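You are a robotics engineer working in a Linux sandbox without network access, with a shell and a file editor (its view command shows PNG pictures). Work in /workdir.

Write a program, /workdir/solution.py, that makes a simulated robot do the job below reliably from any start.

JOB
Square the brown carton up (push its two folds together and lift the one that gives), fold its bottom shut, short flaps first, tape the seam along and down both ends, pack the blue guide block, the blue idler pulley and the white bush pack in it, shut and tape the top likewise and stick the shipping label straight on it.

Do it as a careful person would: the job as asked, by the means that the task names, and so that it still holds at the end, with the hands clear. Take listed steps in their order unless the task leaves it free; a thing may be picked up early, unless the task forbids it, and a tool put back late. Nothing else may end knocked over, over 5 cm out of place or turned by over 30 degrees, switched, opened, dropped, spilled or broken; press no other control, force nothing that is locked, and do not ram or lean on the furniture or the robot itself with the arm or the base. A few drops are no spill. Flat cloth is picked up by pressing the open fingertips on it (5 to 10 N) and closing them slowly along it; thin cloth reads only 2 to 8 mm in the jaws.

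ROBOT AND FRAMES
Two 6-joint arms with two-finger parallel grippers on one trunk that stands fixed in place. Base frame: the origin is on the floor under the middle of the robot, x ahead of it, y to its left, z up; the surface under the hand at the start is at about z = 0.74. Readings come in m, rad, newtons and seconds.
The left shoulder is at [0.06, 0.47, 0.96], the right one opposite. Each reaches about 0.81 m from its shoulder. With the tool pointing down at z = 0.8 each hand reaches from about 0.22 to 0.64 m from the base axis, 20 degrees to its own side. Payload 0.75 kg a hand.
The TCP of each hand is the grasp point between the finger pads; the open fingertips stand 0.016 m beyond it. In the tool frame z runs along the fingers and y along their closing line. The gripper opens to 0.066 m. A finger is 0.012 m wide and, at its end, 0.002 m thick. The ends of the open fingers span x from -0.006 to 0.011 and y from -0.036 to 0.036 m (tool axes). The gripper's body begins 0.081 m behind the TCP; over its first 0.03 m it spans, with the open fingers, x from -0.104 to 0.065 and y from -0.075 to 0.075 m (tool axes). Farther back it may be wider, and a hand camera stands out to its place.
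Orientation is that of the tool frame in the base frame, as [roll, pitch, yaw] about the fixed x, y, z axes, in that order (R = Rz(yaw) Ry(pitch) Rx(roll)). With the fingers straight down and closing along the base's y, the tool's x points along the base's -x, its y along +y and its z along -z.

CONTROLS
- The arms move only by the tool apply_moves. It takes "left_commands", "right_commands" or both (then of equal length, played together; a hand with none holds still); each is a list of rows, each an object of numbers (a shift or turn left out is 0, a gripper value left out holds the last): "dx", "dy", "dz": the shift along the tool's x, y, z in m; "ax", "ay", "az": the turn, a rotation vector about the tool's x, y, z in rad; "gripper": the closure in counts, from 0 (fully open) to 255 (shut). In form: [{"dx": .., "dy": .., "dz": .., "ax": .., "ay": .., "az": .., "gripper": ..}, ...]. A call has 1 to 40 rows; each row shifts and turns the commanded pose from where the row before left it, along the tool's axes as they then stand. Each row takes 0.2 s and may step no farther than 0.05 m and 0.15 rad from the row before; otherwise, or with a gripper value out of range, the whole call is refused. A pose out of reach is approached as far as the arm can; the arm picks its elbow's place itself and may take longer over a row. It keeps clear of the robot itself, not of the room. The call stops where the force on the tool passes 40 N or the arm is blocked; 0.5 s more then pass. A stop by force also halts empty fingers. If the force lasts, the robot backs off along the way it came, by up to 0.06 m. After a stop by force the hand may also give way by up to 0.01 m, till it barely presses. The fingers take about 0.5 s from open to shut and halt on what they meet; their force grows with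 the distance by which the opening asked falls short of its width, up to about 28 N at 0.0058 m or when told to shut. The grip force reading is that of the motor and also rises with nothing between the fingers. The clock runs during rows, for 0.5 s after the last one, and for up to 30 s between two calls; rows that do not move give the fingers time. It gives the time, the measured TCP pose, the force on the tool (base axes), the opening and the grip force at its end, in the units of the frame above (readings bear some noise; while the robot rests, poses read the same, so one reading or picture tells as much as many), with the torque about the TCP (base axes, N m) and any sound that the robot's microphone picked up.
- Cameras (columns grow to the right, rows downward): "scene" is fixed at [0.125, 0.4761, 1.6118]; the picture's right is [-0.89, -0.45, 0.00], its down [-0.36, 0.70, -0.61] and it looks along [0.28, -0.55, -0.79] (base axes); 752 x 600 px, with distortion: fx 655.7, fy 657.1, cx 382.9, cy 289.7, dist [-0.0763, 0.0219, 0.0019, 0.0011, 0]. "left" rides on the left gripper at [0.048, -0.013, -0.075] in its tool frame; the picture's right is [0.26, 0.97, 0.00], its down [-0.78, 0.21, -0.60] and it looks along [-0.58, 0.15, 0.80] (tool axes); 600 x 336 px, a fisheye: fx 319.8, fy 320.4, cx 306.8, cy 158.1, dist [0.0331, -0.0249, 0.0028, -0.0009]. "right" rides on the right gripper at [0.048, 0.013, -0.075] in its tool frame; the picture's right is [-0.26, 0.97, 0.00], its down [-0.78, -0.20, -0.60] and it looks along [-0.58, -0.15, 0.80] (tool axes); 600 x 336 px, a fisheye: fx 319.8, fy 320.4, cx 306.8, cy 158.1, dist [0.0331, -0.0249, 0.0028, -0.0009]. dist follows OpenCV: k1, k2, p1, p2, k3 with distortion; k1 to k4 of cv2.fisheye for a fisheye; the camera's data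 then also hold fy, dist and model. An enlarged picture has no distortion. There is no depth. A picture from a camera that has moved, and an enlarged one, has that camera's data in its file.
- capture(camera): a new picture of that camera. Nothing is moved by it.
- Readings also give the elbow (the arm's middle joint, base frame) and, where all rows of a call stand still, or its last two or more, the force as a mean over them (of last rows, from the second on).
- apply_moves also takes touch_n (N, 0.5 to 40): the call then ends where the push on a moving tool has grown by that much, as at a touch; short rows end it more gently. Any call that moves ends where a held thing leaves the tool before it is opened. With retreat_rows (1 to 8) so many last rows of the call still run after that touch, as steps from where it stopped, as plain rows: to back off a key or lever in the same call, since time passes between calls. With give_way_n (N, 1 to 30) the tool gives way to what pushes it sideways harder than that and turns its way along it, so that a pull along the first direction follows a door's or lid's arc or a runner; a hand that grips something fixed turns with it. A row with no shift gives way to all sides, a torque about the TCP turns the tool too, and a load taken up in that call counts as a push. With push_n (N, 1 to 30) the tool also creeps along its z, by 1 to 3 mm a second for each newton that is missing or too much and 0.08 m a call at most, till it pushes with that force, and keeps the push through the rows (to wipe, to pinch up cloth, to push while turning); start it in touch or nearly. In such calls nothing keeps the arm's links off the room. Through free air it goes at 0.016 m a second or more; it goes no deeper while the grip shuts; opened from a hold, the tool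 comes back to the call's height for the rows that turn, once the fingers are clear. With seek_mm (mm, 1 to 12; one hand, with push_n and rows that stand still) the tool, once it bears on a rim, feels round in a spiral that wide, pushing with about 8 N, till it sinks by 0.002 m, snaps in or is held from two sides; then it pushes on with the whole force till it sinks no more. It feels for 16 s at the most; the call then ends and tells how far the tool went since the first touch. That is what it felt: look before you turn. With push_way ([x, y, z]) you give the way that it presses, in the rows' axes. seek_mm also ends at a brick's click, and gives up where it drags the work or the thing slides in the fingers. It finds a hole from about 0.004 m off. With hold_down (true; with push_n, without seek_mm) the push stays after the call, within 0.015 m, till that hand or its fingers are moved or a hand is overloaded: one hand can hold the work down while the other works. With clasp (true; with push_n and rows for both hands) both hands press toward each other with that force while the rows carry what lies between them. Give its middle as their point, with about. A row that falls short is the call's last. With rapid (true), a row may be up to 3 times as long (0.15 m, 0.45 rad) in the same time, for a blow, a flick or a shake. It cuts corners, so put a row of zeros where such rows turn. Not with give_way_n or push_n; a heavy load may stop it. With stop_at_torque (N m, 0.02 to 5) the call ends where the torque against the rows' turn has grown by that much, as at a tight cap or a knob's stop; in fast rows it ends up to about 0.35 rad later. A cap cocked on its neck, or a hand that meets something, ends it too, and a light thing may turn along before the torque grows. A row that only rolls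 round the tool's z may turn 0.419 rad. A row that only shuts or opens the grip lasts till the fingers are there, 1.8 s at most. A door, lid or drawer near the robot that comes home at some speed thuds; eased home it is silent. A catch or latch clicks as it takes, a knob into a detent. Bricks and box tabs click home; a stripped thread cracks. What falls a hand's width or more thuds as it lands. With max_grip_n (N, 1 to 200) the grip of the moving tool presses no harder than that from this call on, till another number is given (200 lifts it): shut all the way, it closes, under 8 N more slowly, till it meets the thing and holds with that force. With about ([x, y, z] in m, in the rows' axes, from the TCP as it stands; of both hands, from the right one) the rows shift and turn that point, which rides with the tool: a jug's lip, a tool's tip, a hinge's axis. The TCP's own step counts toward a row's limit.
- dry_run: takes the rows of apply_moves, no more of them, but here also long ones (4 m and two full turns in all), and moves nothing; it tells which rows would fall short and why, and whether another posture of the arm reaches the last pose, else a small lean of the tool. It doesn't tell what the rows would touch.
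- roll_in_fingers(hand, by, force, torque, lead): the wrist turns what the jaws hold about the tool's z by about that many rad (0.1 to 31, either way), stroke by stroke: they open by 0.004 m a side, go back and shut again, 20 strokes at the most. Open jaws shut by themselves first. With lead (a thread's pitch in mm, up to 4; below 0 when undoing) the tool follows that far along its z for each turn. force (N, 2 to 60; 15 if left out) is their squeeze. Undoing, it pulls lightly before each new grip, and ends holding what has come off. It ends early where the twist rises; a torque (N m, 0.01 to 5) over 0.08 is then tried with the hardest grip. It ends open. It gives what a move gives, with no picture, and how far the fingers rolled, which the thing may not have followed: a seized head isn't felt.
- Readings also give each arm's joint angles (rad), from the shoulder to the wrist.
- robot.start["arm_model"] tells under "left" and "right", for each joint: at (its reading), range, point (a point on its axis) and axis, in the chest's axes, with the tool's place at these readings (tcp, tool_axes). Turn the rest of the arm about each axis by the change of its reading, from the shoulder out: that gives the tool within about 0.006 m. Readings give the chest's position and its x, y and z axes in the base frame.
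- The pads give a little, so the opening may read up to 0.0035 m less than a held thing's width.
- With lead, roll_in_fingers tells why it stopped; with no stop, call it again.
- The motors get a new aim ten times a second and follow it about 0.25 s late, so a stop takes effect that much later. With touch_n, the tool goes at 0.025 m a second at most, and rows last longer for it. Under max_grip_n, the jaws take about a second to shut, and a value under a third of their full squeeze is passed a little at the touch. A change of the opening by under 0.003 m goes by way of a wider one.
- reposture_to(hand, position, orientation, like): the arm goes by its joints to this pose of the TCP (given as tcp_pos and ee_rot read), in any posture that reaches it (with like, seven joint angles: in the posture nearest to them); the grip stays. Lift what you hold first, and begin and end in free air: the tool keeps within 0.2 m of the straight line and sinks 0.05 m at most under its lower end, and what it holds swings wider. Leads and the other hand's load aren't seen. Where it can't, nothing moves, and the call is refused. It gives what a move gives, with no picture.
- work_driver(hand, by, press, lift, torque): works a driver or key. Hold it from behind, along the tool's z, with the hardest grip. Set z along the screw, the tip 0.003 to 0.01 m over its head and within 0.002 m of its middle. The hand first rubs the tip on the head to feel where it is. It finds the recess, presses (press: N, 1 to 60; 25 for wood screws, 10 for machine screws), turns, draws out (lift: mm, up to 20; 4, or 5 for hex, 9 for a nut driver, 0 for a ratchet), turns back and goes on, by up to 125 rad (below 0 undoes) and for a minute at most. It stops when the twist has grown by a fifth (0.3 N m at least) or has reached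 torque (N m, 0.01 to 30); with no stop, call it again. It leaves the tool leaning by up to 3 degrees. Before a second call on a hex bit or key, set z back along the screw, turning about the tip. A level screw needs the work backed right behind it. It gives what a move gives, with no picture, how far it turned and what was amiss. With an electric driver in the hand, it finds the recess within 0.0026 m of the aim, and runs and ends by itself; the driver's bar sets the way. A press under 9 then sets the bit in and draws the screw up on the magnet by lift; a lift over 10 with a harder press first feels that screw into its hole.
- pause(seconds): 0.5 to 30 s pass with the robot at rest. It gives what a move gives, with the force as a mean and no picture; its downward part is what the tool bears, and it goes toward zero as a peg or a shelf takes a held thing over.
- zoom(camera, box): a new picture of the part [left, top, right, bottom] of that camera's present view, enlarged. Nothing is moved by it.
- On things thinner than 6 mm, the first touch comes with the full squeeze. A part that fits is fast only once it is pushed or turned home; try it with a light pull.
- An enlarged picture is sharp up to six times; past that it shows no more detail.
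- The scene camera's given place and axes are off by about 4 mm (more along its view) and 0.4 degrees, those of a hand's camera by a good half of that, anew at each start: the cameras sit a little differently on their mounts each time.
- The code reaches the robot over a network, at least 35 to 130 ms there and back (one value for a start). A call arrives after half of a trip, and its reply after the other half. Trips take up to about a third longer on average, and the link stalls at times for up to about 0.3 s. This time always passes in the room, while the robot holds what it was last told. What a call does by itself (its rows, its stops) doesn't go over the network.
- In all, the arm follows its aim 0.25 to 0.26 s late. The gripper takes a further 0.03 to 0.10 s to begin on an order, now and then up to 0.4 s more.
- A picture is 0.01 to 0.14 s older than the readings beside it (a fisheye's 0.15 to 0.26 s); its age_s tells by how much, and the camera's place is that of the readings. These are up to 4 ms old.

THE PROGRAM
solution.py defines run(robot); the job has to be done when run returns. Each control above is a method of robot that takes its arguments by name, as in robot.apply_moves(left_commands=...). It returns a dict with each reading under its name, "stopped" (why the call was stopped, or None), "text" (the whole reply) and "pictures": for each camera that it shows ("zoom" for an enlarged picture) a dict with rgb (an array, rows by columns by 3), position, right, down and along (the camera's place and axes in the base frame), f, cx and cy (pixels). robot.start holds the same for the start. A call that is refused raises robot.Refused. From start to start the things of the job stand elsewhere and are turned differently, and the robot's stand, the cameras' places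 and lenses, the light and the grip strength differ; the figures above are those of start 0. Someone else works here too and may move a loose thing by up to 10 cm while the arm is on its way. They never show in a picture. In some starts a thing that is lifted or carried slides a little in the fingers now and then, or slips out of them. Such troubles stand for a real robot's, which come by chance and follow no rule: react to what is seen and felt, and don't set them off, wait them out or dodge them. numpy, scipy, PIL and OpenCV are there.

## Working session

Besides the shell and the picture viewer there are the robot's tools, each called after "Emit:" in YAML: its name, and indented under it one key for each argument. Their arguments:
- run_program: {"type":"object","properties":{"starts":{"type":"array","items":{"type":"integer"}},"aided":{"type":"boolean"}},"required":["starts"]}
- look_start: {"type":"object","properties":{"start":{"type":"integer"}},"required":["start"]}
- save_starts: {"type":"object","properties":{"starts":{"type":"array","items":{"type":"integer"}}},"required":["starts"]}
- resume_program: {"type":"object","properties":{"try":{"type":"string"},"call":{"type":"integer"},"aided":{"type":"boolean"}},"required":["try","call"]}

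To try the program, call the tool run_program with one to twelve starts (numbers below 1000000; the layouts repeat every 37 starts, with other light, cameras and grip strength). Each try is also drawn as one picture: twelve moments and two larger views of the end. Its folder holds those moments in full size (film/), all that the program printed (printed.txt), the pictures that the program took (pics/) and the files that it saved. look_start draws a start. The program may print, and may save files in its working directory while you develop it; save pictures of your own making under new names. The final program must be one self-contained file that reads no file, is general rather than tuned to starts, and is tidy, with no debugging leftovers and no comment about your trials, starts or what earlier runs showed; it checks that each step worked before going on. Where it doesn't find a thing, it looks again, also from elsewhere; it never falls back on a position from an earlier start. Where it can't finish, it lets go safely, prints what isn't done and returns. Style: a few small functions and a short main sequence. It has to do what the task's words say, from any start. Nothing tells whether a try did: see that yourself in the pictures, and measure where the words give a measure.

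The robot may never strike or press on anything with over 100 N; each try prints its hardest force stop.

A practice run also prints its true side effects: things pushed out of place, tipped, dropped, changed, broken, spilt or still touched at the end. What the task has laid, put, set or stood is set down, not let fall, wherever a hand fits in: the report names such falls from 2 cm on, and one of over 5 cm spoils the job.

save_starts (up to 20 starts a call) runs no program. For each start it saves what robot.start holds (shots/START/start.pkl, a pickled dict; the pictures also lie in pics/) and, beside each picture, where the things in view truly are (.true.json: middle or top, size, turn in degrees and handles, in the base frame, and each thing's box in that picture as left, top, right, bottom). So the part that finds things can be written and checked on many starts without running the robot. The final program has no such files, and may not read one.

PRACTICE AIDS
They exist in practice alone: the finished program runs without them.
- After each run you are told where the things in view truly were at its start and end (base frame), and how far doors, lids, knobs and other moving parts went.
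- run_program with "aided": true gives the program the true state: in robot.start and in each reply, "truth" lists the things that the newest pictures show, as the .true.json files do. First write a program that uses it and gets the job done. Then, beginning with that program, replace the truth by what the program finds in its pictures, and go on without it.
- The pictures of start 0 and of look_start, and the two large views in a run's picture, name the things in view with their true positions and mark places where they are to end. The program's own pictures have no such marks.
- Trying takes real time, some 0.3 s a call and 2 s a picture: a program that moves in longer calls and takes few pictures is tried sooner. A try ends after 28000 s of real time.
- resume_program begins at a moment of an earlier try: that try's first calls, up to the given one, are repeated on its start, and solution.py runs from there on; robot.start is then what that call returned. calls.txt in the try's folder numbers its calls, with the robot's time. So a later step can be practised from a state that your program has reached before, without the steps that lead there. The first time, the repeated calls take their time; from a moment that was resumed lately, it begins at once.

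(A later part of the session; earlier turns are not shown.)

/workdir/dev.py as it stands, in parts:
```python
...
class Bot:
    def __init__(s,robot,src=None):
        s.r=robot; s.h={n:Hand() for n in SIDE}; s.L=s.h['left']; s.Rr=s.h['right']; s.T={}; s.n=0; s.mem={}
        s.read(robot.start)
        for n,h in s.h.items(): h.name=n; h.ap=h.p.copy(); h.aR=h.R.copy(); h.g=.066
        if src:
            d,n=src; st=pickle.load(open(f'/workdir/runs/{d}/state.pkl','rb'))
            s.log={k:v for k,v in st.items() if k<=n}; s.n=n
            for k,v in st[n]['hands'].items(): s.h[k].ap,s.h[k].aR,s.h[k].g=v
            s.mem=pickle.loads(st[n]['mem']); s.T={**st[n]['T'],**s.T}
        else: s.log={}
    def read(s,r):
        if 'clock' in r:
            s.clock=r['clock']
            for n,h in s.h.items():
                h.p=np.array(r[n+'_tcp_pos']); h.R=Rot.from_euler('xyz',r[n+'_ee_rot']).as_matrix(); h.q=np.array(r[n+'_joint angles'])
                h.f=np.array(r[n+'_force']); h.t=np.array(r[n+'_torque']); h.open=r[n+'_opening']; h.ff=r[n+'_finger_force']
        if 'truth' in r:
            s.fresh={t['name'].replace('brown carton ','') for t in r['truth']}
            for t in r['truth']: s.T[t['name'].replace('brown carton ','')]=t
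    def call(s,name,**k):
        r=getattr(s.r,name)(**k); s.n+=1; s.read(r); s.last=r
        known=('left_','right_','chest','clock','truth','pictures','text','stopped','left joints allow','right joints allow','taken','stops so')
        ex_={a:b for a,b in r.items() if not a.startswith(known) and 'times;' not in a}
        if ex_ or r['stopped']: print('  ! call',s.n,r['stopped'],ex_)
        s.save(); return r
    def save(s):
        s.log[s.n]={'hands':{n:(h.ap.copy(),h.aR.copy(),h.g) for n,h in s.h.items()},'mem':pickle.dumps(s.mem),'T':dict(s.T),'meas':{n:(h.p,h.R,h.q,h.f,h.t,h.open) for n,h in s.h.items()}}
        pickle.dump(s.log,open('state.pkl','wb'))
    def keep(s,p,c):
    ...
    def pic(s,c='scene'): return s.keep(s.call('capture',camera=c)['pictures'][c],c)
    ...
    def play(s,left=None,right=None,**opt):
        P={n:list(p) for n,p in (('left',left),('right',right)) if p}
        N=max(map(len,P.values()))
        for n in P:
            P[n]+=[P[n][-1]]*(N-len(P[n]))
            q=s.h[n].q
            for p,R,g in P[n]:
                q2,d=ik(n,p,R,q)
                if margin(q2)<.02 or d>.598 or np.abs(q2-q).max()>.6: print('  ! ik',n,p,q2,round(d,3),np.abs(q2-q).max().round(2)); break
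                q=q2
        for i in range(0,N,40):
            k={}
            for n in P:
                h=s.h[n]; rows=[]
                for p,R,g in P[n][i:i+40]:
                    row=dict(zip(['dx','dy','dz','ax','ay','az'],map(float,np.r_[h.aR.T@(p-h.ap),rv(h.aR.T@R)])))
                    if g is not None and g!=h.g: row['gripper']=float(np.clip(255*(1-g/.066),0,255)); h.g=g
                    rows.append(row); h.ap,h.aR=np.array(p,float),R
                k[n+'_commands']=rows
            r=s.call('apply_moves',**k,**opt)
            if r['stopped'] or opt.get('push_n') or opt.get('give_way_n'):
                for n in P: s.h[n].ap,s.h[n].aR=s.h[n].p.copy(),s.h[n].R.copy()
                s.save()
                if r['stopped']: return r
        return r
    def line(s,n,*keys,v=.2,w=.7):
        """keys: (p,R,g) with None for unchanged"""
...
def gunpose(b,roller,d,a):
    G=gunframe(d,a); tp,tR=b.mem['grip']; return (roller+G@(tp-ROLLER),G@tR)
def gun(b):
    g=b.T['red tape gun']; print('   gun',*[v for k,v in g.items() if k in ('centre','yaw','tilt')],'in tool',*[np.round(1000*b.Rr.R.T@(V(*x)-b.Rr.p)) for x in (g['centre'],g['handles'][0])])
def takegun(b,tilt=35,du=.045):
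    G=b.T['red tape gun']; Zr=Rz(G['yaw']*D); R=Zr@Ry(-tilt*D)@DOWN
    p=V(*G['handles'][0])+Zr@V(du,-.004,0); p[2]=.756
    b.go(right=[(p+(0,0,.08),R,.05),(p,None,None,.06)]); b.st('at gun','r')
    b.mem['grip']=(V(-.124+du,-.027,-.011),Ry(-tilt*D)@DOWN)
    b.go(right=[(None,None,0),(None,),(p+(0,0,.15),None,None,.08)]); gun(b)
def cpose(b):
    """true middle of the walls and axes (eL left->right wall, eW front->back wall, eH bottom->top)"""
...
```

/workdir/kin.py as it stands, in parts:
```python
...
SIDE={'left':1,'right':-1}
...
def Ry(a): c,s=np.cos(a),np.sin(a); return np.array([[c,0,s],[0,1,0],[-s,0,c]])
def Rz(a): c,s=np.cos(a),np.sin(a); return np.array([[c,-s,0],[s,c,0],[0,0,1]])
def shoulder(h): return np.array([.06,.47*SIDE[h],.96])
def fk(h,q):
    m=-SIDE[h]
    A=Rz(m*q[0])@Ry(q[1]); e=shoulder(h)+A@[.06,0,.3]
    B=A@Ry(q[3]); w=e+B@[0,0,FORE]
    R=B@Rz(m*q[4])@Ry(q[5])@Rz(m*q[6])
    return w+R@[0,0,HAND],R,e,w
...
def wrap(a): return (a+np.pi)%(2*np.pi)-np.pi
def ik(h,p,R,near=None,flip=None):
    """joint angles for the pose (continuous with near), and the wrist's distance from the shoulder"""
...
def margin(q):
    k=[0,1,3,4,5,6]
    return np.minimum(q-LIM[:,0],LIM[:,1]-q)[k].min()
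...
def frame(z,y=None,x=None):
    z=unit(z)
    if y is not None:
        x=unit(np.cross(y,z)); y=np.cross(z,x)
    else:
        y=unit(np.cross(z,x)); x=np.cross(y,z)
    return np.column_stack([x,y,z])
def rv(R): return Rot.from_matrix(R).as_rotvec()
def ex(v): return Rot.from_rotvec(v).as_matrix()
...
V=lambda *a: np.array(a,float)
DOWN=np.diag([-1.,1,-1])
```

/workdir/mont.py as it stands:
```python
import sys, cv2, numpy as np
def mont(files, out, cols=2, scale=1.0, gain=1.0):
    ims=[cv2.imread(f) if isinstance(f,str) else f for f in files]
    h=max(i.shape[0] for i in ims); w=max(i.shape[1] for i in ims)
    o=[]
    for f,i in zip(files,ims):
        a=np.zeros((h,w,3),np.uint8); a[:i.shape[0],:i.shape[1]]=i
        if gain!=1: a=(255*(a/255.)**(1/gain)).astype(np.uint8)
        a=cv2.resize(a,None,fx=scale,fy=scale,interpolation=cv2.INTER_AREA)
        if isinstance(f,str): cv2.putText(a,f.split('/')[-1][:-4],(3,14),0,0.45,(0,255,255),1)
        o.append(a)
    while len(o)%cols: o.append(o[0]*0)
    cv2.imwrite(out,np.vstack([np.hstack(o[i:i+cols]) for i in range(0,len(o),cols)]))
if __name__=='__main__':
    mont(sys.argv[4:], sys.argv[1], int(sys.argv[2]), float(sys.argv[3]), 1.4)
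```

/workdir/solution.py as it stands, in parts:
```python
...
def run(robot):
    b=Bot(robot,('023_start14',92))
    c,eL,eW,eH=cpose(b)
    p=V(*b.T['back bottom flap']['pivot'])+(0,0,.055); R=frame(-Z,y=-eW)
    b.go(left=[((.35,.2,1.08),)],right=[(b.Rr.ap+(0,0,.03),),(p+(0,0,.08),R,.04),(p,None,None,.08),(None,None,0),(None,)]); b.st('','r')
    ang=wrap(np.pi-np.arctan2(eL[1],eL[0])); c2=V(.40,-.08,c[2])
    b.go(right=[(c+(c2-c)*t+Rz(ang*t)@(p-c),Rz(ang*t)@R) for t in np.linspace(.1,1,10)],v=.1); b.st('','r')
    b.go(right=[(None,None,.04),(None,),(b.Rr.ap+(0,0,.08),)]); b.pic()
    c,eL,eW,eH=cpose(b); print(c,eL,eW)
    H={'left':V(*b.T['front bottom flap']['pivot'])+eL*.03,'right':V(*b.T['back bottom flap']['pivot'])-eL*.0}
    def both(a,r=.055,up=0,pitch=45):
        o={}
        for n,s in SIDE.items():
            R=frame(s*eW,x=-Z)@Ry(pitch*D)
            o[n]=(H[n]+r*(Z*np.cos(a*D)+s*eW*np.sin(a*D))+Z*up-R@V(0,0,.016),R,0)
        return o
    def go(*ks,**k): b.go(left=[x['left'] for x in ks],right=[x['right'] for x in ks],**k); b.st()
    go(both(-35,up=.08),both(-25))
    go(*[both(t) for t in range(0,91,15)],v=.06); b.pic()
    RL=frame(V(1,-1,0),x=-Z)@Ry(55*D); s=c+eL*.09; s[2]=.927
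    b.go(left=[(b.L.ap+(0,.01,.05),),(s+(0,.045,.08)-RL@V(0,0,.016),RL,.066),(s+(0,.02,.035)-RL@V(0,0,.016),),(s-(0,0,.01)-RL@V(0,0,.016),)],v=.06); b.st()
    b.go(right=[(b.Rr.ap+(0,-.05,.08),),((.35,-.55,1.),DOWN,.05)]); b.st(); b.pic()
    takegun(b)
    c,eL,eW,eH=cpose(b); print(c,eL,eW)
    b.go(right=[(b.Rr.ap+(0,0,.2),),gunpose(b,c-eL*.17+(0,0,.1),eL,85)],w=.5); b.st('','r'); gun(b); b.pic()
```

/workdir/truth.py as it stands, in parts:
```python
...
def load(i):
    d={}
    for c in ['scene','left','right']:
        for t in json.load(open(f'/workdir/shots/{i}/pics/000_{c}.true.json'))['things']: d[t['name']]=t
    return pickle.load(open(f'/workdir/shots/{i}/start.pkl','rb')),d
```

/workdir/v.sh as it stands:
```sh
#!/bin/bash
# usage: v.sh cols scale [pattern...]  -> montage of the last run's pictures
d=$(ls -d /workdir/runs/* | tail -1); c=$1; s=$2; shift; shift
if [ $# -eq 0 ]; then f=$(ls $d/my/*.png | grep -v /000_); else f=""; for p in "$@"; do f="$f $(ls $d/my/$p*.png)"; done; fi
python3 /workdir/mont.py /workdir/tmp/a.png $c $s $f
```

```bash
cd /workdir
python3 - <<'E'
s=open('dev.py').read()
s=s.replace("if margin(q2)<.02 or d>.598 or np.abs(q2-q).max()>.6: print('  ! ik',n,p,q2,round(d,3),np.abs(q2-q).max().round(2)); break","if margin(q2)<.01 or d>.604: raise Exception(f'ik {n} {p} {q2} {d:.3f}')")
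s=s.replace("        s.save(); return r\n    def save","        s.save()\n        if any('out of reach' in a for a in ex_): raise Exception('reach')\n        return r\n    def save")
open('dev.py','w').write(s)
s=open('solution.py').read()
s=s.replace("p=V(*b.T['back bottom flap']['pivot'])+(0,0,.055); R=frame(-Z,y=-eW)","p=V(*b.T['front bottom flap']['pivot'])+(0,0,.055); R=frame(-Z,y=eW)")
s=s.replace("(p+(0,0,.08),R,.04)","(p+(0,0,.07),R,.04)").replace("ang=wrap(np.pi-np.arctan2","ang=wrap(-np.arctan2")
s=s.replace("c,eL,eW,eH=cpose(b); print(c,eL,eW)","c,eL,eW,eH=cpose(b); eL,eW=-eL,-eW; print(c,eL,eW)")
s=s.replace("H={'left':V(*b.T['front bottom flap']['pivot'])+eL*.03,'right':V(*b.T['back bottom flap']['pivot'])-eL*.0}","H={'left':V(*b.T['back bottom flap']['pivot']),'right':V(*b.T['front bottom flap']['pivot'])}")
open('solution.py','w').write(s)
E
```

```text
(no output)
```

Emit:
resume_program:
  try: "023_start14"
  call: 92
  aided: true

```text
start 14: the program crashed; ended at 153 s after 0 calls; force stops 0; side effects: none; picture: runs/025_start14/film.png
truly, at the start (base frame, m): brown carton middle [0.42, -0.065, 0.742], turned -90.0 degrees; blue guide block middle [0.345, 0.125, 0.754], turned -87.0 degrees; brown carton inside top [0.375, -0.065, 0.828], turned -90.0 degrees; blue idler pulley middle [0.286, 0.278, 0.753], turned -169.0 degrees; white bush pack middle [0.446, 0.267, 0.755], turned -21.0 degrees; shipping label middle [0.535, 0.17, 0.815], turned -90.0 degrees; brown carton left bottom flap middle [0.33, -0.03, 0.749], turned to 0.0 degrees (shut 90.0, open 0.0); brown carton front bottom flap middle [0.326, -0.065, 0.742], turned to 0.0 degrees (shut 90.0, open 0.0); brown carton left wall middle [0.42,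 -0.03, 0.749], turned to 2.0 degrees (shut 90.0, open 0.0); brown carton back bottom flap middle [0.326, -0.235, 0.752], turned to 0.0 degrees (shut 90.0, open 0.0); label feeder middle [0.561, 0.17, 0.777], turned -90.0 degrees; brown carton back wall middle [0.42, -0.235, 0.752], turned to 178.0 degrees (shut 90.0, open 0.0); brown carton left top flap middle [0.51, -0.03, 0.749], turned to 0.0 degrees (shut 90.0, open 0.0); brown carton front top flap middle [0.514, -0.065, 0.742], turned to 0.0 degrees (shut 90.0, open 0.0); brown carton back top flap middle [0.514, -0.235, 0.752], turned to 0.0 degrees (shut 90.0, open 0.0)
truly, at the end (base frame, m): brown carton middle [0.309, -0.117, 0.876], turned -98.0 degrees; blue guide block middle [0.345, 0.125, 0.754], turned -87.0 degrees; brown carton inside top [0.395, -0.129, 0.921], turned -98.0 degrees; blue idler pulley middle [0.286, 0.278, 0.753], turned -169.0 degrees; white bush pack middle [0.446, 0.267, 0.755], turned -21.0 degrees; shipping label middle [0.535, 0.17, 0.815], turned -90.0 degrees; brown carton left bottom flap middle [0.405, -0.052, 0.937], turned to 71.1 degrees (shut 90.0, open 0.0); brown carton right bottom flap middle [0.385, -0.212, 0.935], turned to 74.4 degrees (shut 90.0, open 0.0); brown carton front bottom flap middle [0.308, -0.117, 0.97], turned to -1.4 degrees (shut 90.0, open 0.0); brown carton back bottom flap middle [0.481, -0.148, 0.97], turned to -1.3 degrees (shut 90.0, open 0.0); brown carton left wall middle [0.412, -0.012, 0.876], turned to 87.7 degrees (shut 90.0, open 0.0); brown carton right wall middle [0.377, -0.253, 0.876], turned to 87.7 degrees (shut 90.0, open 0.0); brown carton back wall middle [0.48, -0.148, 0.876], turned to 92.3 degrees (shut 90.0, open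 0.0); brown carton left top flap middle [0.412, -0.012, 0.787], turned to 0.0 degrees (shut 90.0, open 0.0); brown carton front top flap middle [0.311, -0.117, 0.783], turned to 2.0 degrees (shut 90.0, open 0.0); brown carton back top flap middle [0.48, -0.148, 0.783], turned to 0.0 degrees (shut 90.0, open 0.0)
truly, parts that move: brown carton left bottom flap turns from 90 (shut) to 0 (open) degrees: 0 at the start, 0 to 71.1 on the way, 71.1 at the end; brown carton front bottom flap turns from 90 (shut) to 0 (open) degrees: 0 at the start, -1.4 to 0 on the way, -1.4 at the end; brown carton left wall turns from 90 (shut) to 0 (open) degrees: 2 at the start, 2 to 87.7 on the way, 87.7 at the end; brown carton back bottom flap turns from 90 (shut) to 0 (open) degrees: 0 at the start, -1.3 to 0 on the way, -1.3 at the end; brown carton back wall turns from 90 (shut) to 0 (open) degrees: 178 at the start, 92.3 to 178 on the way, 92.3 at the end; brown carton left top flap turns from 90 (shut) to 0 (open) degrees: 0 at the start, 0 to 0 on the way, 0 at the end; brown carton front top flap turns from 90 (shut) to 0 (open) degrees: 0 at the start, 0 to 2 on the way, 2 at the end; brown carton back top flap turns from 90 (shut) to 0 (open) degrees: 0 at the start, 0 to 0 on the way, 0 at the end
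Traceback (most recent call last):
  File "solution.py", line 7, in run
    b.go(left=[((.35,.2,1.08),)],right=[(b.Rr.ap+(0,0,.03),),(p+(0,0,.07),R,.04),(p,None,None,.08),(None,None,0),(None,)]); b.st('','r')
    ~~~~^^^^^^^^^^^^^^^^^^^^^^^^^^^^^^^^^^^^^^^^^^^^^^^^^^^^^^^^^^^^^^^^^^^^^^^^^^^^^^^^^^^^^^^^^^^^^^^^^^^^^^^^^^^^^^^^^^
  File "/workdir/dev.py", line 82, in go
    return s.play(left and s.line('left',*left,v=v,w=w),right and s.line('right',*right,v=v,w=w),**opt)
           ~~~~~~^^^^^^^^^^^^^^^^^^^^^^^^^^^^^^^^^^^^^^^^^^^^^^^^^^^^^^^^^^^^^^^^^^^^^^^^^^^^^^^^^^^^^^
  File "/workdir/dev.py", line 54, in play
    if margin(q2)<.01 or d>.604: raise Exception(f'ik {n} {p} {q2} {d:.3f}')
                                 ^^^^^^^^^^^^^^^^^^^^^^^^^^^^^^^^^^^^^^^^^^^
Exception: ik right [ 0.325 -0.136  1.06 ] [ 0.823  0.265  0.     1.23   0.165  1.696 -3.079] 0.527
```

```bash
cd /workdir; ./v.sh 4 .65
```

```text
ls: cannot access '/workdir/runs/025_start14/my/*.png': No such file or directory
Traceback (most recent call last):
  File "/workdir/mont.py", line 15, in <module>
    mont(sys.argv[4:], sys.argv[1], int(sys.argv[2]), float(sys.argv[3]), 1.4)
    ~~~~^^^^^^^^^^^^^^^^^^^^^^^^^^^^^^^^^^^^^^^^^^^^^^^^^^^^^^^^^^^^^^^^^^^^^^
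  File "/workdir/mont.py", line 4, in mont
    h=max(i.shape[0] for i in ims); w=max(i.shape[1] for i in ims)
ValueError: max() iterable argument is empty
```

View /workdir/tmp/a.png

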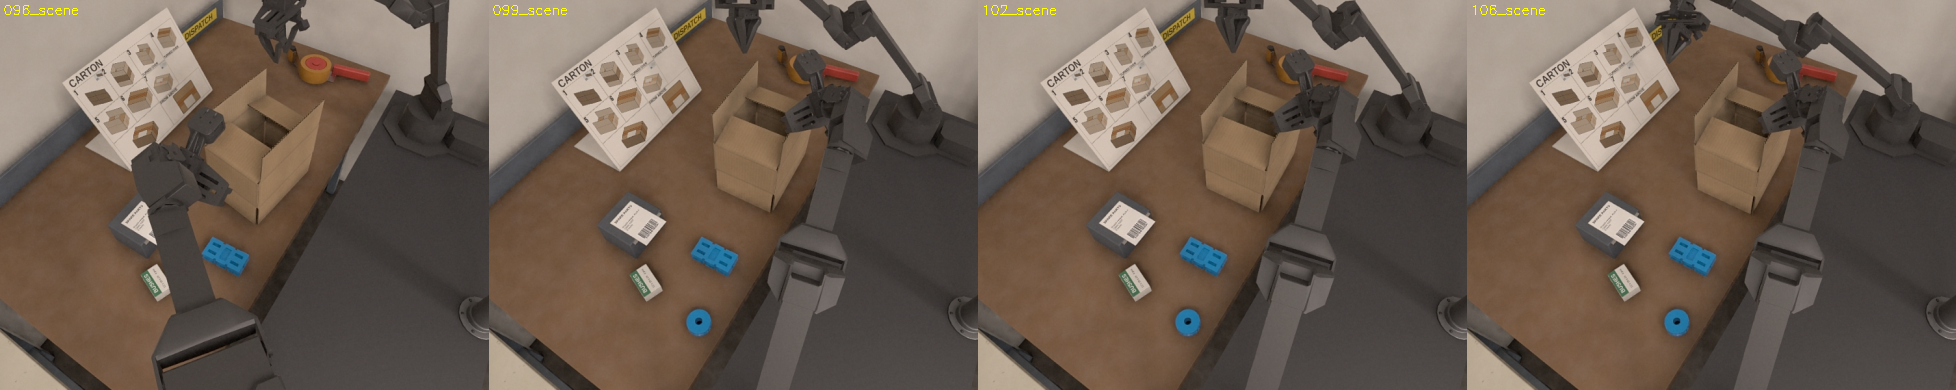

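```bash
cd /workdir; sed -i 's|^d=\$(ls|python3 -c "import cv2,numpy;cv2.imwrite(\\"/workdir/tmp/a.png\\",numpy.zeros((8,8,3),\\"uint8\\"))"\nd=$(ls|' v.sh
cat > mock.py <<'E'
"""kinematic stand-in for the robot: python3 mock.py run_dir call  (runs solution.py, truth frozen)"""
import sys,os,pickle,runpy,builtins
from kin import *
class Robot:
    class Refused(Exception): pass
    mock=True
    def __init__(s,d,n):
        st=pickle.load(open(f'/workdir/runs/{d}/state.pkl','rb'))[n]
        s.h={k:[v[0].copy(),v[1].copy(),st['meas'][k][2],v[2]] for k,v in st['hands'].items()}; s.T=list(st['T'].values()); s.t=0
        s.pics=pickle.load(open(f'/workdir/shots/{int(d.split("start")[1])%37}/start.pkl','rb'))['pictures']; s.pics['zoom']=s.pics['scene']
        s.start=s.rep()
    def rep(s):
        r={'clock':round(s.t,1),'stopped':None,'truth':s.T,'pictures':s.pics}
        for k,(p,R,q,g) in s.h.items(): r.update({k+'_tcp_pos':p,k+'_ee_rot':Rot.from_matrix(R).as_euler('xyz'),k+'_joint angles':q,k+'_force':[0,0,0],k+'_torque':[0,0,0],k+'_opening':g,k+'_finger_force':0})
        return r
    def apply_moves(s,**k):
        for n,h in s.h.items():
            for r in k.get(n+'_commands',[]):
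                h[0]=h[0]+h[1]@[r.get(a,0) for a in ('dx','dy','dz')]; h[1]=h[1]@ex([r.get(a,0) for a in ('ax','ay','az')]); q=ik(n,h[0],h[1],h[2])[0]
                if np.abs(q-h[2]).max()>.7: sys.stderr.write(f'jump {n} {h[0]} {q}\n')
                h[2]=q
                if 'gripper' in r: h[3]=.066*(1-r['gripper']/255)
        return s.rep()
    def capture(s,**k): return s.rep()
    zoom=pause=capture
os.chdir('/workdir/tmp')
if len(sys.argv)<4: builtins.print=lambda *a,**k:0
try: runpy.run_path('/workdir/solution.py')['run'](Robot(sys.argv[1],int(sys.argv[2]))); sys.stderr.write('mock ok\n')
except Exception as e:
    import traceback; sys.stderr.write(str([f.lineno for f in traceback.extract_tb(e.__traceback__) if 'solution' in f.filename])+repr(e)+'\n')
E
cat >> dev.py <<'E'
def jpath(b,n,p,R,g=None,step=.1,flip=False):
    h=b.h[n]; q0=ik(n,h.ap,h.aR,h.q)[0]; q1=ik(n,p,R,flip=flip)[0]; N=int(np.abs(q1-q0).max()/step)+1
    return [(*fk(n,q0+(q1-q0)*t)[:2],g) for t in np.arange(1,N+1)/N]+[(p,R,g)]
def expect(b,c,eL):
    if getattr(b.r,'__class__').__dict__.get('mock'): return c,eL,np.cross(Z,eL)
    c,e=cpose(b)[:2]; e=e*np.sign(e@eL); print('carton',c,e); return c,e,np.cross(Z,e)
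TIP=V(0,0,.016)
E
cat > solution.py <<'E'
import sys; sys.path.insert(0,'/workdir')
from dev import *
def run(robot):
    b=Bot(robot,('023_start14',92))
    c,eL,eW,eH=cpose(b)
    p=V(*b.T['front bottom flap']['pivot'])+(0,0,.055); R=frame(-Z,y=-eW)
    b.go(left=[((.35,.2,1.08),)],right=[(b.Rr.ap+(0,0,.03),),(p+(0,0,.07),R,.04),(p,None,None,.08),(None,None,0),(None,)]); b.st('','r')
    ang=wrap(-np.arctan2(eL[1],eL[0])); c2=V(.39,-.08,c[2])
    b.go(right=[(c+(c2-c)*t+Rz(ang*t)@(p-c),Rz(ang*t)@R) for t in np.linspace(.1,1,10)],v=.1); b.st('','r')
    b.go(right=[(None,None,.04),(None,),(b.Rr.ap+(0,0,.08),)]); b.pic()
    c,eL,eW=expect(b,c2,-X)
    def both(a,r=.055,up=0,pitch=45):
        o={}
        for n,s in SIDE.items():
            R=frame(s*eW,x=-Z)@Ry(pitch*D)
            o[n]=(c+Z*.05-s*eW*.086+r*(Z*np.cos(a*D)+s*eW*np.sin(a*D))+Z*up-R@TIP,R,0)
        return o
    def go(*ks,**k): b.go(left=[x['left'] for x in ks],right=[x['right'] for x in ks],**k); b.st()
    b.go(**{n:jpath(b,n,*k) for n,k in both(-35,up=.08).items()})
    go(both(-25))
    go(*[both(t) for t in range(0,91,15)],v=.06); b.pic()
    RL=frame(V(1,-1,0),x=-Z)@Ry(55*D); s=c+eL*.09; s[2]=.927
    b.go(left=[(b.L.ap+(0,.01,.05),),(s+(0,.045,.08)-RL@TIP,RL,.066),(s+(0,.02,.035)-RL@TIP,),(s-(0,0,.01)-RL@TIP,)],v=.06); b.st()
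    b.go(right=[(b.Rr.ap+(0,-.05,.08),),((.35,-.55,1.),DOWN,.05)]); b.st(); b.pic()
    takegun(b)
    c,eL,eW=expect(b,c,eL)
    b.go(right=[(b.Rr.ap+(0,0,.2),),gunpose(b,c-eL*.17+(0,0,.1),eL,85)],w=.5); b.st('','r'); gun(b); b.pic()
E
python3 mock.py 023_start14 92
```

```text
[27]Exception('ik right [ 0.549 -0.153  1.156] [0.341 0.796 0.    0.201 0.752 1.721 1.888] 0.612')
```

```bash
cd /workdir; sed -i 's/ang=wrap(-np.arctan2(eL\[1\],eL\[0\])); c2=V(.39,-.08,c\[2\])/ang=wrap(-20*D-np.arctan2(eL[1],eL[0])); c2=V(.39,-.1,c[2])/; s/expect(b,c2,-X)/expect(b,c2,Rz(-20*D)@-X)/' solution.py; python3 mock.py 023_start14 92
```

```text
mock ok
```

Emit:
resume_program:
  try: "023_start14"
  call: 92
  aided: true

```text
start 14: the program crashed; ended at 188 s after 13 calls; force stops 0; side effects: tape gun is still touched; picture: runs/026_start14/film.png
truly, at the start (base frame, m): brown carton middle [0.42, -0.065, 0.742], turned -90.0 degrees; blue guide block middle [0.345, 0.125, 0.754], turned -87.0 degrees; brown carton inside top [0.375, -0.065, 0.828], turned -90.0 degrees; blue idler pulley middle [0.286, 0.278, 0.753], turned -169.0 degrees; white bush pack middle [0.446, 0.267, 0.755], turned -21.0 degrees; shipping label middle [0.535, 0.17, 0.815], turned -90.0 degrees; brown carton left bottom flap middle [0.33, -0.03, 0.749], turned to 0.0 degrees (shut 90.0, open 0.0); brown carton front bottom flap middle [0.326, -0.065, 0.742], turned to 0.0 degrees (shut 90.0, open 0.0); brown carton left wall middle [0.42, -0.03, 0.749], turned to 2.0 degrees (shut 90.0, open 0.0); brown carton back bottom flap middle [0.326, -0.235, 0.752], turned to 0.0 degrees (shut 90.0, open 0.0); label feeder middle [0.561, 0.17, 0.777], turned -90.0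 degrees; brown carton back wall middle [0.42, -0.235, 0.752], turned to 178.0 degrees (shut 90.0, open 0.0); brown carton left top flap middle [0.51, -0.03, 0.749], turned to 0.0 degrees (shut 90.0, open 0.0); brown carton front top flap middle [0.514, -0.065, 0.742], turned to 0.0 degrees (shut 90.0, open 0.0); brown carton back top flap middle [0.514, -0.235, 0.752], turned to 0.0 degrees (shut 90.0, open 0.0)
truly, at the end (base frame, m): brown carton middle [0.384, -0.268, 0.876], turned 20.0 degrees; blue guide block middle [0.345, 0.125, 0.754], turned -87.0 degrees; brown carton inside top [0.354, -0.187, 0.921], turned 20.0 degrees; blue idler pulley middle [0.286, 0.278, 0.753], turned -169.0 degrees; white bush pack middle [0.446, 0.267, 0.755], turned -21.0 degrees; shipping label middle [0.535, 0.17, 0.815], turned -90.0 degrees; brown carton back bottom flap middle [0.329, -0.104, 0.97], turned to 1.3 degrees (shut 90.0, open 0.0); red tape gun middle [0.423, -0.647, 0.893], turned 13.0 degrees; brown carton back wall middle [0.328, -0.103, 0.876], turned to 91.8 degrees (shut 90.0, open 0.0); brown carton left bottom flap middle [0.281, -0.215, 0.938], turned to 70.6 degrees (shut 90.0, open 0.0); brown carton back top flap middle [0.328, -0.103, 0.783], turned to -0.5 degrees (shut 90.0, open 0.0); brown carton right bottom flap middle [0.431, -0.156, 0.935], turned to 73.9 degrees (shut 90.0, open 0.0); brown carton left wall middle [0.242, -0.228, 0.876], turned to 88.2 degrees (shut 90.0, open 0.0); brown carton right wall middle [0.47, -0.143, 0.876], turned to 88.2 degrees (shut 90.0, open 0.0); brown carton front bottom flap middle [0.384, -0.267, 0.97], turned to 1.3 degrees (shut 90.0, open 0.0); brown carton left top flap middle [0.243, -0.228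, 0.787], turned to 1.2 degrees (shut 90.0, open 0.0)
truly, parts that move: brown carton left bottom flap turns from 90 (shut) to 0 (open) degrees: 0 at the start, 0 to 71.3 on the way, 70.6 at the end; brown carton front bottom flap turns from 90 (shut) to 0 (open) degrees: 0 at the start, -1.4 to 8.4 on the way, 1.3 at the end; brown carton left wall turns from 90 (shut) to 0 (open) degrees: 2 at the start, 2 to 90.2 on the way, 88.2 at the end; brown carton back bottom flap turns from 90 (shut) to 0 (open) degrees: 0 at the start, -1.3 to 2.9 on the way, 1.3 at the end; brown carton back wall turns from 90 (shut) to 0 (open) degrees: 178 at the start, 89.8 to 178 on the way, 91.8 at the end; brown carton left top flap turns from 90 (shut) to 0 (open) degrees: 0 at the start, 0 to 1.4 on the way, 1.2 at the end; brown carton front top flap turns from 90 (shut) to 0 (open) degrees: 0 at the start, -1.5 to 3.2 on the way, 3.2 at the end; brown carton back top flap turns from 90 (shut) to 0 (open) degrees: 0 at the start, -12.4 to 0.9 on the way, -0.5 at the end
71 lw=87 rb=74 rw=87
[94]  t=159.9 | r [ 0.361 -0.182  0.989] e[ 1 -2  6] f[-4 -2  6] o2.6 || C[0.359, -0.185, 0.876] y-24 t90 bb=-1 fb=0 ft=-1 lb=71 lw=87 rb=74 rw=87
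carton [ 0.393 -0.107  0.875] [-0.917  0.399  0.   ]
[98]  t=168.0 | l [0.443 0.008 0.957] e[  2   4 -30] f[1 0 2] o0.0 | r [ 0.347 -0.218  0.994] e[2 0 7] f[1 1 1] o0.0 || C[0.359, -0.185, 0.876] y-24 t90 bb=-1 bt=0 fb=0 ft=-1 lb=71 lw=87 rb=74 rw=87
  ! call 99 stopped in row 12 (left hand): the arm was blocked (hand on something outside); the commanded pose is now the measured one {}
[99]  t=171.0 | l [ 0.492 -0.001  0.937] e[0 0 0] f[ 4 -3  0] o0.0 | r [ 0.378 -0.166  0.973] e[0 0 0] f[ 1  0 -2] o0.0 || C[0.385, -0.154, 0.876] y-35 t90 bb=1 bt=0 fb=3 ft=-1 lb=71 lw=90 rb=74 rw=90
[101]  t=178.2 | l [ 0.271 -0.068  0.936] e[-33  -3   6] f[-14  20   9] o66.1 | r [ 0.411 -0.2    0.981] e[ 33 -34   8] f[ 11 -15   6] o0.0 || C[0.422, -0.177, 0.877] y44 t91 bb=2 bt=-12 fb=8 ft=3 lb=71 lt=1 lw=90 rb=74 rw=90
[102]  t=181.4 | l [ 0.299 -0.062  0.933] e[-5  3  3] f[-1  2 -1] o65.8 | r [ 0.347 -0.547  0.998] e[-3  3 -2] f[-3  0 -2] o50.5 || C[0.384, -0.268, 0.876] y20 t90 bb=1 bt=0 fb=1 ft=3 lb=70 lt=1 lw=88 rb=73 rw=88
[104] at gun t=184.8 | r [ 0.393 -0.682  0.76 ] e[2 7 4] f[-5  4 16] o49.9 || C[0.384, -0.268, 0.876] y20 t90 bb=1 bt=0 fb=1 lb=70 lt=1 lw=88 rb=73 rw=88
   gun [0.423, -0.647, 0.893] 13.0 4 in tool [-38.  25.  22.] [ 36.   5. -34.]
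carton [ 0.354 -0.188  0.876] [-0.937 -0.349  0.   ]
Traceback (most recent call last):
  File "solution.py", line 27, in run
    b.go(right=[(b.Rr.ap+(0,0,.2),),gunpose(b,c-eL*.17+(0,0,.1),eL,85)],w=.5); b.st('','r'); gun(b); b.pic()
    ~~~~^^^^^^^^^^^^^^^^^^^^^^^^^^^^^^^^^^^^^^^^^^^^^^^^^^^^^^^^^^^^^^^^^^^^^
  File "/workdir/dev.py", line 82, in go
    return s.play(left and s.line('left',*left,v=v,w=w),right and s.line('right',*right,v=v,w=w),**opt)
           ~~~~~~^^^^^^^^^^^^^^^^^^^^^^^^^^^^^^^^^^^^^^^^^^^^^^^^^^^^^^^^^^^^^^^^^^^^^^^^^^^^^^^^^^^^^^
  File "/workdir/dev.py", line 54, in play
    if margin(q2)<.01 or d>.604: raise Exception(f'ik {n} {p} {q2} {d:.3f}')
                                 ^^^^^^^^^^^^^^^^^^^^^^^^^^^^^^^^^^^^^^^^^^^
Exception: ik right [ 0.503 -0.2    1.155] [0.275 0.781 0.    0.201 0.876 2.002 1.666] 0.607
```

```bash
cd /workdir; ./v.sh 4 .65
```

```text
(no output)
```

View /workdir/tmp/a.png

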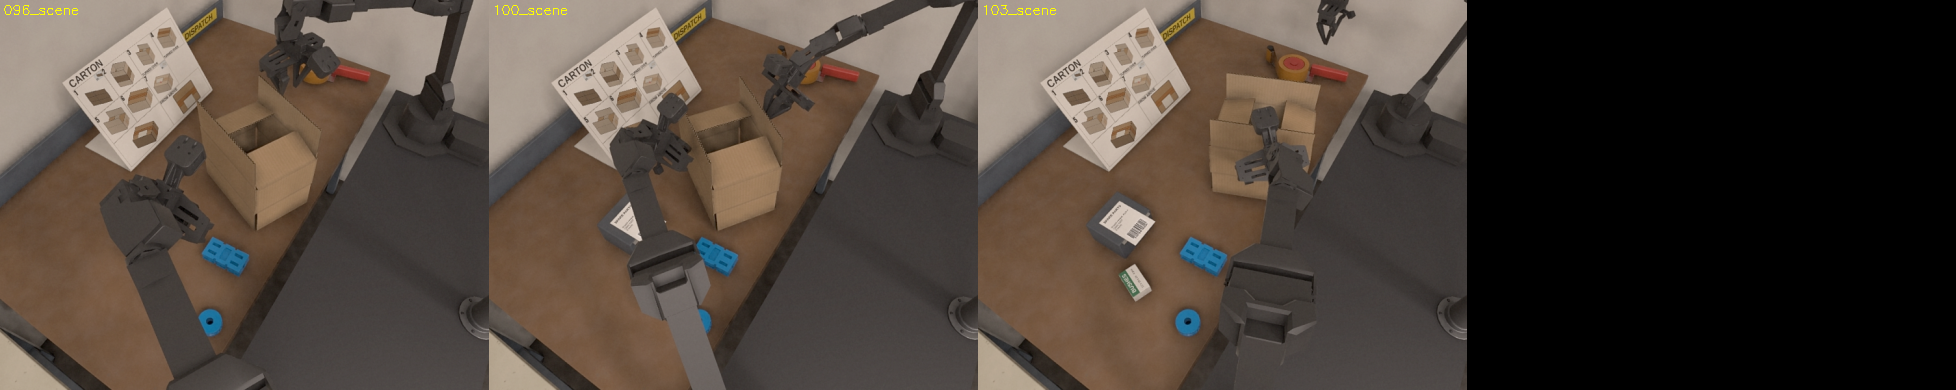

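```bash
cd /workdir; cat > q.py <<'E'
import sys
from dev import *
st=pickle.load(open(glob.glob(f'runs/{sys.argv[1]}*')[0]+'/state.pkl','rb'))
for n in map(int,sys.argv[3:]):
    h=sys.argv[2]; ap,aR,g=st[n]['hands'][h]; p,R,q,f,t,o=st[n]['meas'][h]
    print(n,p,'e',np.round((p-ap)*1000),'rot',np.round(rv(R@aR.T)/D),'q',q.round(2),'want',ik(h,ap,aR,q)[0].round(2),ik(h,ap,aR,q)[1].round(3),f,t)
E
python3 q.py 026 left 95 97 98 99; head -c 600 runs/026*/printed.txt; python3 mont.py tmp/a.png 4 .5 $(ls runs/026*/film/* | sed -n 3,10p)
```

```text
95 [0.352 0.199 1.039] e [  2.  -1. -41.] rot [ 1.  0. -0.] q [ 0.52 -0.02  0.    1.75  0.49  1.23 -1.27] want [ 0.52 -0.05  0.    1.65  0.49  1.34 -1.22] 0.453 [ 1.9 -1.4 -0.5] [ 0.03 -0.06  0.03]
97 [0.448 0.013 1.024] e [  4.   2. -38.] rot [ 1. -0.  0.] q [ 0.64  0.78  0.    0.66  0.74  1.5  -1.31] want [ 0.64  0.84  0.    0.44  0.76  1.62 -1.2 ] 0.601 [-4.6  2.8 -1.5] [-0.01 -0.05  0.05]
98 [0.443 0.008 0.957] e [  2.   4. -30.] rot [ 1. -1. -0.] q [ 0.65  0.78  0.    0.9   0.77  1.32 -1.48] want [ 0.66  0.77  0.    0.82  0.77  1.38 -1.41] 0.577 [0.8 0.1 1.9] [ 0.08  0.04 -0.05]
99 [ 0.492 -0.001  0.937] e [0. 0. 0.] rot [0. 0. 0.] q [ 0.63  0.91  0.    0.72  0.73  1.26 -1.36] want [ 0.63  0.91  0.    0.72  0.73  1.26 -1.36] 0.585 [ 3.6 -3.2 -0.4] [-0.07 -0.04  0.05]
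[93]  t=157.3 | r [ 0.308 -0.117  0.989] e[-1  0  7] f[1 0 5] o2.3 || C[0.311, -0.117, 0.876] y-98 t90 bb=-1 fb=0 ft=1 lb=71 lw=87 rb=74 rw=87
[94]  t=159.9 | r [ 0.361 -0.182  0.989] e[ 1 -2  6] f[-4 -2  6] o2.6 || C[0.359, -0.185, 0.876] y-24 t90 bb=-1 fb=0 ft=-1 lb=71 lw=87 rb=74 rw=87
carton [ 0.393 -0.107  0.875] [-0.917  0.399  0.   ]
[98]  t=168.0 | l [0.443 0.008 0.957] e[  2   4 -30] f[1 0 2] o0.0 | r [ 0.347 -0.218  0.994] e[2 0 7] f[1 1 1] o0.0 || C[0.359, -0.185, 0.876] y-24 t90 bb=-1 bt=0 fb=0 ft=-1 lb=71 lw=87 rb=74 rw=87
  ! call 99 stopped in row 12 (left hand): the arm was blo
```

View /workdir/tmp/a.png

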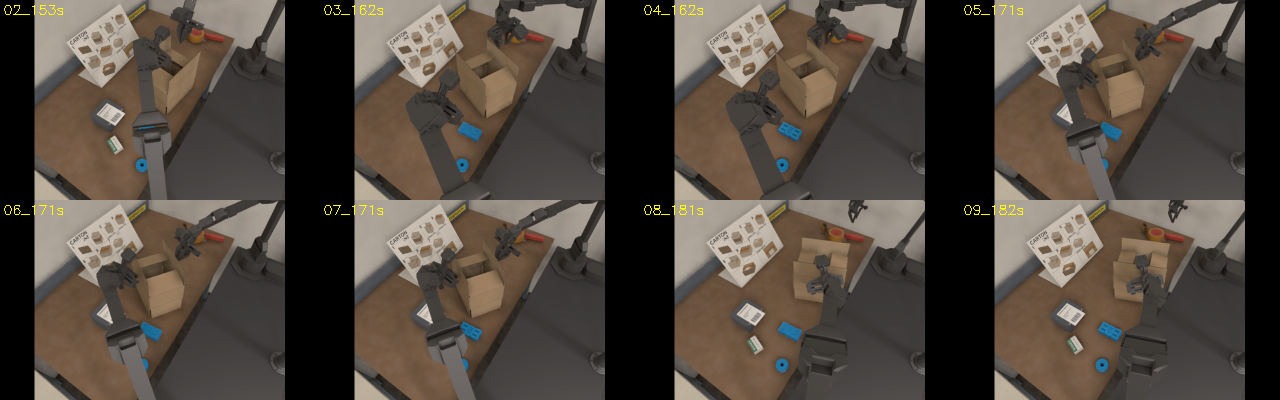

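```bash
cd /workdir; cat >> kin.py <<'E'
ACT=[0,1,3,4,5,6]
def jac(h,q):
    p,R=fk(h,q)[:2]; J=[]
    for i in ACT:
        q2=np.array(q,float); q2[i]+=1e-5; p2,R2=fk(h,q2)[:2]; J.append(np.r_[p2-p,rv(R2@R.T)]/1e-5)
    return np.array(J).T
E
cat > tmp/k.py <<'E'
import sys; sys.path.insert(0,'/workdir')
from dev import *
import matplotlib
A=[];B=[];seen=set()
for f in sorted(glob.glob('runs/*/state.pkl')):
    if f[5:8] in('024','026') or 'start14' not in f: continue
    for n,s in pickle.load(open(f,'rb')).items():
        if f[5:8]=='023' and n>89 or 'meas' not in s: continue
        for h in SIDE:
            ap,aR,g=s['hands'][h]; p,R,q,F,t,o=s['meas'][h]
            if tuple(p) in seen or np.allclose(p,ap): continue
            seen.add(tuple(p)); q=ik(h,p,R,q)[0]
            if abs(q[5])<.3: continue
            A.append((q-ik(h,ap,aR,q)[0])[ACT]); B.append(jac(h,q).T@np.r_[F,t])
A=np.array(A);B=np.array(B); print(len(A))
for i in range(6):
    k=np.polyfit(B[:,i],A[:,i],1); print(i,'K',1/k[0],'off',k[1],'res rad',(A[:,i]-np.polyval(k,B[:,i])).std(),'sd',A[:,i].std(),B[:,i].std(),np.corrcoef(A[:,i],B[:,i])[0,1])
E
sed -i '/matplotlib/d' tmp/k.py; python3 tmp/k.py
```

```text
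322
0 K 76.02215775340476 off -0.0031993125639700475 res rad 0.012020883520028804 sd 0.025753749895394085 1.7314937109274708 0.8843827287106298
1 K 239.11112478591514 off 0.003431016729026861 res rad 0.010516378748605826 sd 0.014403439021038219 2.3533301067010317 0.6833085739748229
2 K 221.13848394176256 off 0.00013845475499554662 res rad 0.009612895670112814 sd 0.01188978623313653 1.5473256381578298 0.5884957722180755
3 K 102.22114603193508 off 0.0014168758223148713 res rad 0.018791556103739154 sd 0.01960421600687387 0.571000994127982 0.2849355514595549
4 K 385.0036631247511 off 0.0028952471444013265 res rad 0.0074240160894367396 sd 0.007749744893666482 0.8559325917043061 0.2868714279895151
5 K 11.589592844045628 off -0.011343624991619476 res rad 0.13870966225447195 sd 0.1391339469524843 0.12583372974933463 0.07803614105714372
```

```bash
cd /workdir; cat >> tmp/k.py <<'E'
im=np.full((600,1200,3),255,np.uint8)
for i in range(6):
    sx=np.percentile(abs(B[:,i]),99)*1.2; sy=np.percentile(abs(A[:,i]),97)*1.3; ox,oy=200+400*(i%3),150+300*(i//3)
    cv2.line(im,(ox-190,oy),(ox+190,oy),(200,)*3); cv2.line(im,(ox,oy-140),(ox,oy+140),(200,)*3)
    for a,b in zip(A[:,i],B[:,i]):
        if abs(a)<sy: cv2.circle(im,(int(ox+190*b/sx),int(oy-140*a/sy)),2,(200,0,0),-1)
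    cv2.putText(im,f'{i} x+-{sx:.2f}Nm y+-{sy:.3f}',(ox-190,oy-130),0,.5,0)
cv2.imwrite('tmp/a.png',im)
E
python3 tmp/k.py >/dev/null
```

```text
(no output)
```

View /workdir/tmp/a.png

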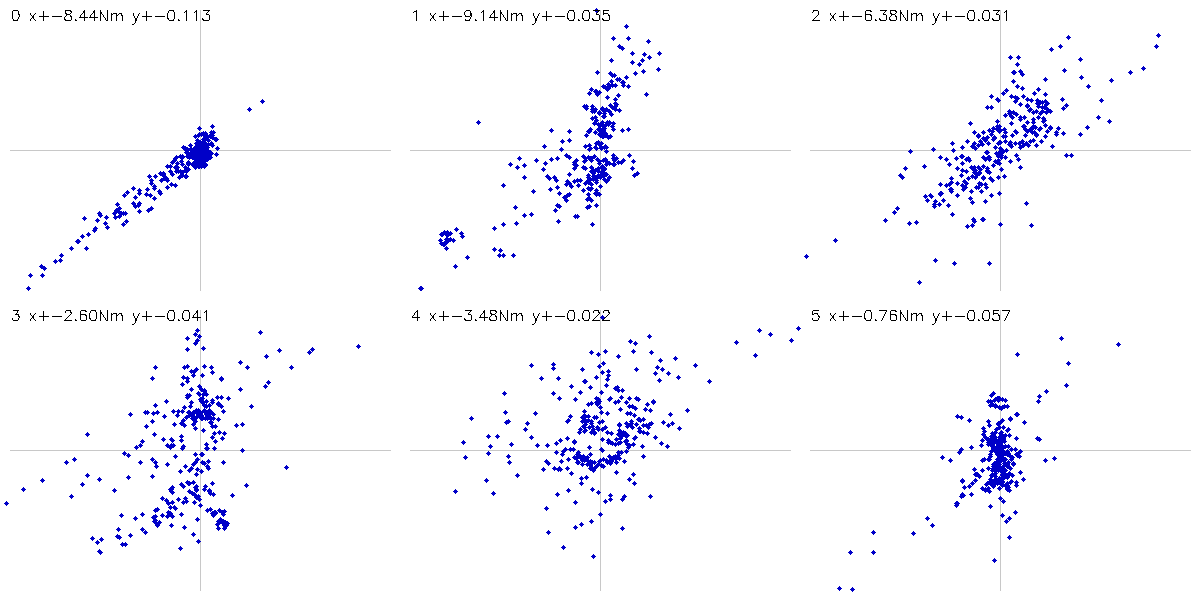

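```bash
cd /workdir; cat >> kin.py <<'E'
KJ=V(80,350,230,100,200,12)
def give(h,p,R,F):
    J=jac(h,ik(h,p,R)[0])[:3]; return J@(J.T@np.asarray(F,float)/KJ)
def radial(h,p,pitch,turn=0):
    d=np.asarray(p)-shoulder(h); return Rz(turn*D)@frame(V(d[0],d[1],0),x=V(0,0,-1))@Ry(pitch*D)
E
cat > solution.py <<'E'
import sys; sys.path.insert(0,'/workdir')
from dev import *
def run(robot):
    b=Bot(robot,('026_start14',96)); b.L.ap=b.L.ap+(.002,0,-.038)
    c,eL,eW=expect(b,V(.393,-.107,.875),V(-.917,.399,0))
    RL=radial('left',c,45,-10)
    def both(a,r=.055,up=0,pitch=45):
        o={}
        for n,s in SIDE.items():
            R=RL if s>0 else radial(n,c,50,10)
            o[n]=(c+Z*.05-s*eW*.086+r*(Z*np.cos(a*D)+s*eW*np.sin(a*D))+Z*up-R@TIP,R,0)
        return o
    def go(*ks,**k): b.go(left=[x['left'] for x in ks],right=[x['right'] for x in ks],**k); b.st()
    b.go(**{n:jpath(b,n,*k) for n,k in both(-35,up=.08).items()})
    go(both(-25))
    go(*[both(t) for t in range(0,91,15)],v=.06); b.pic()
    s=c+eL*.07; s[2]=.927; p=s-RL@TIP
    b.go(left=[(b.L.ap+(0,0,.02),),(p+(0,0,.02),RL,.066),(p+give('left',p,RL,-8*Z),)],right=[(b.Rr.ap-.005*Z,)],v=.06); b.st()
    b.go(right=[(b.Rr.ap+(0,-.05,.08),),((.35,-.55,1.),DOWN,.05)]); b.st(); b.pic()
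    takegun(b)
    c,eL,eW=expect(b,c,eL)
    b.go(right=[(b.Rr.ap+(0,0,.2),),gunpose(b,c-eL*.17+(0,0,.1),eL,85)],w=.5); b.st('','r'); gun(b); b.pic()
E
python3 mock.py 026_start14 96
```

```text
mock ok
```

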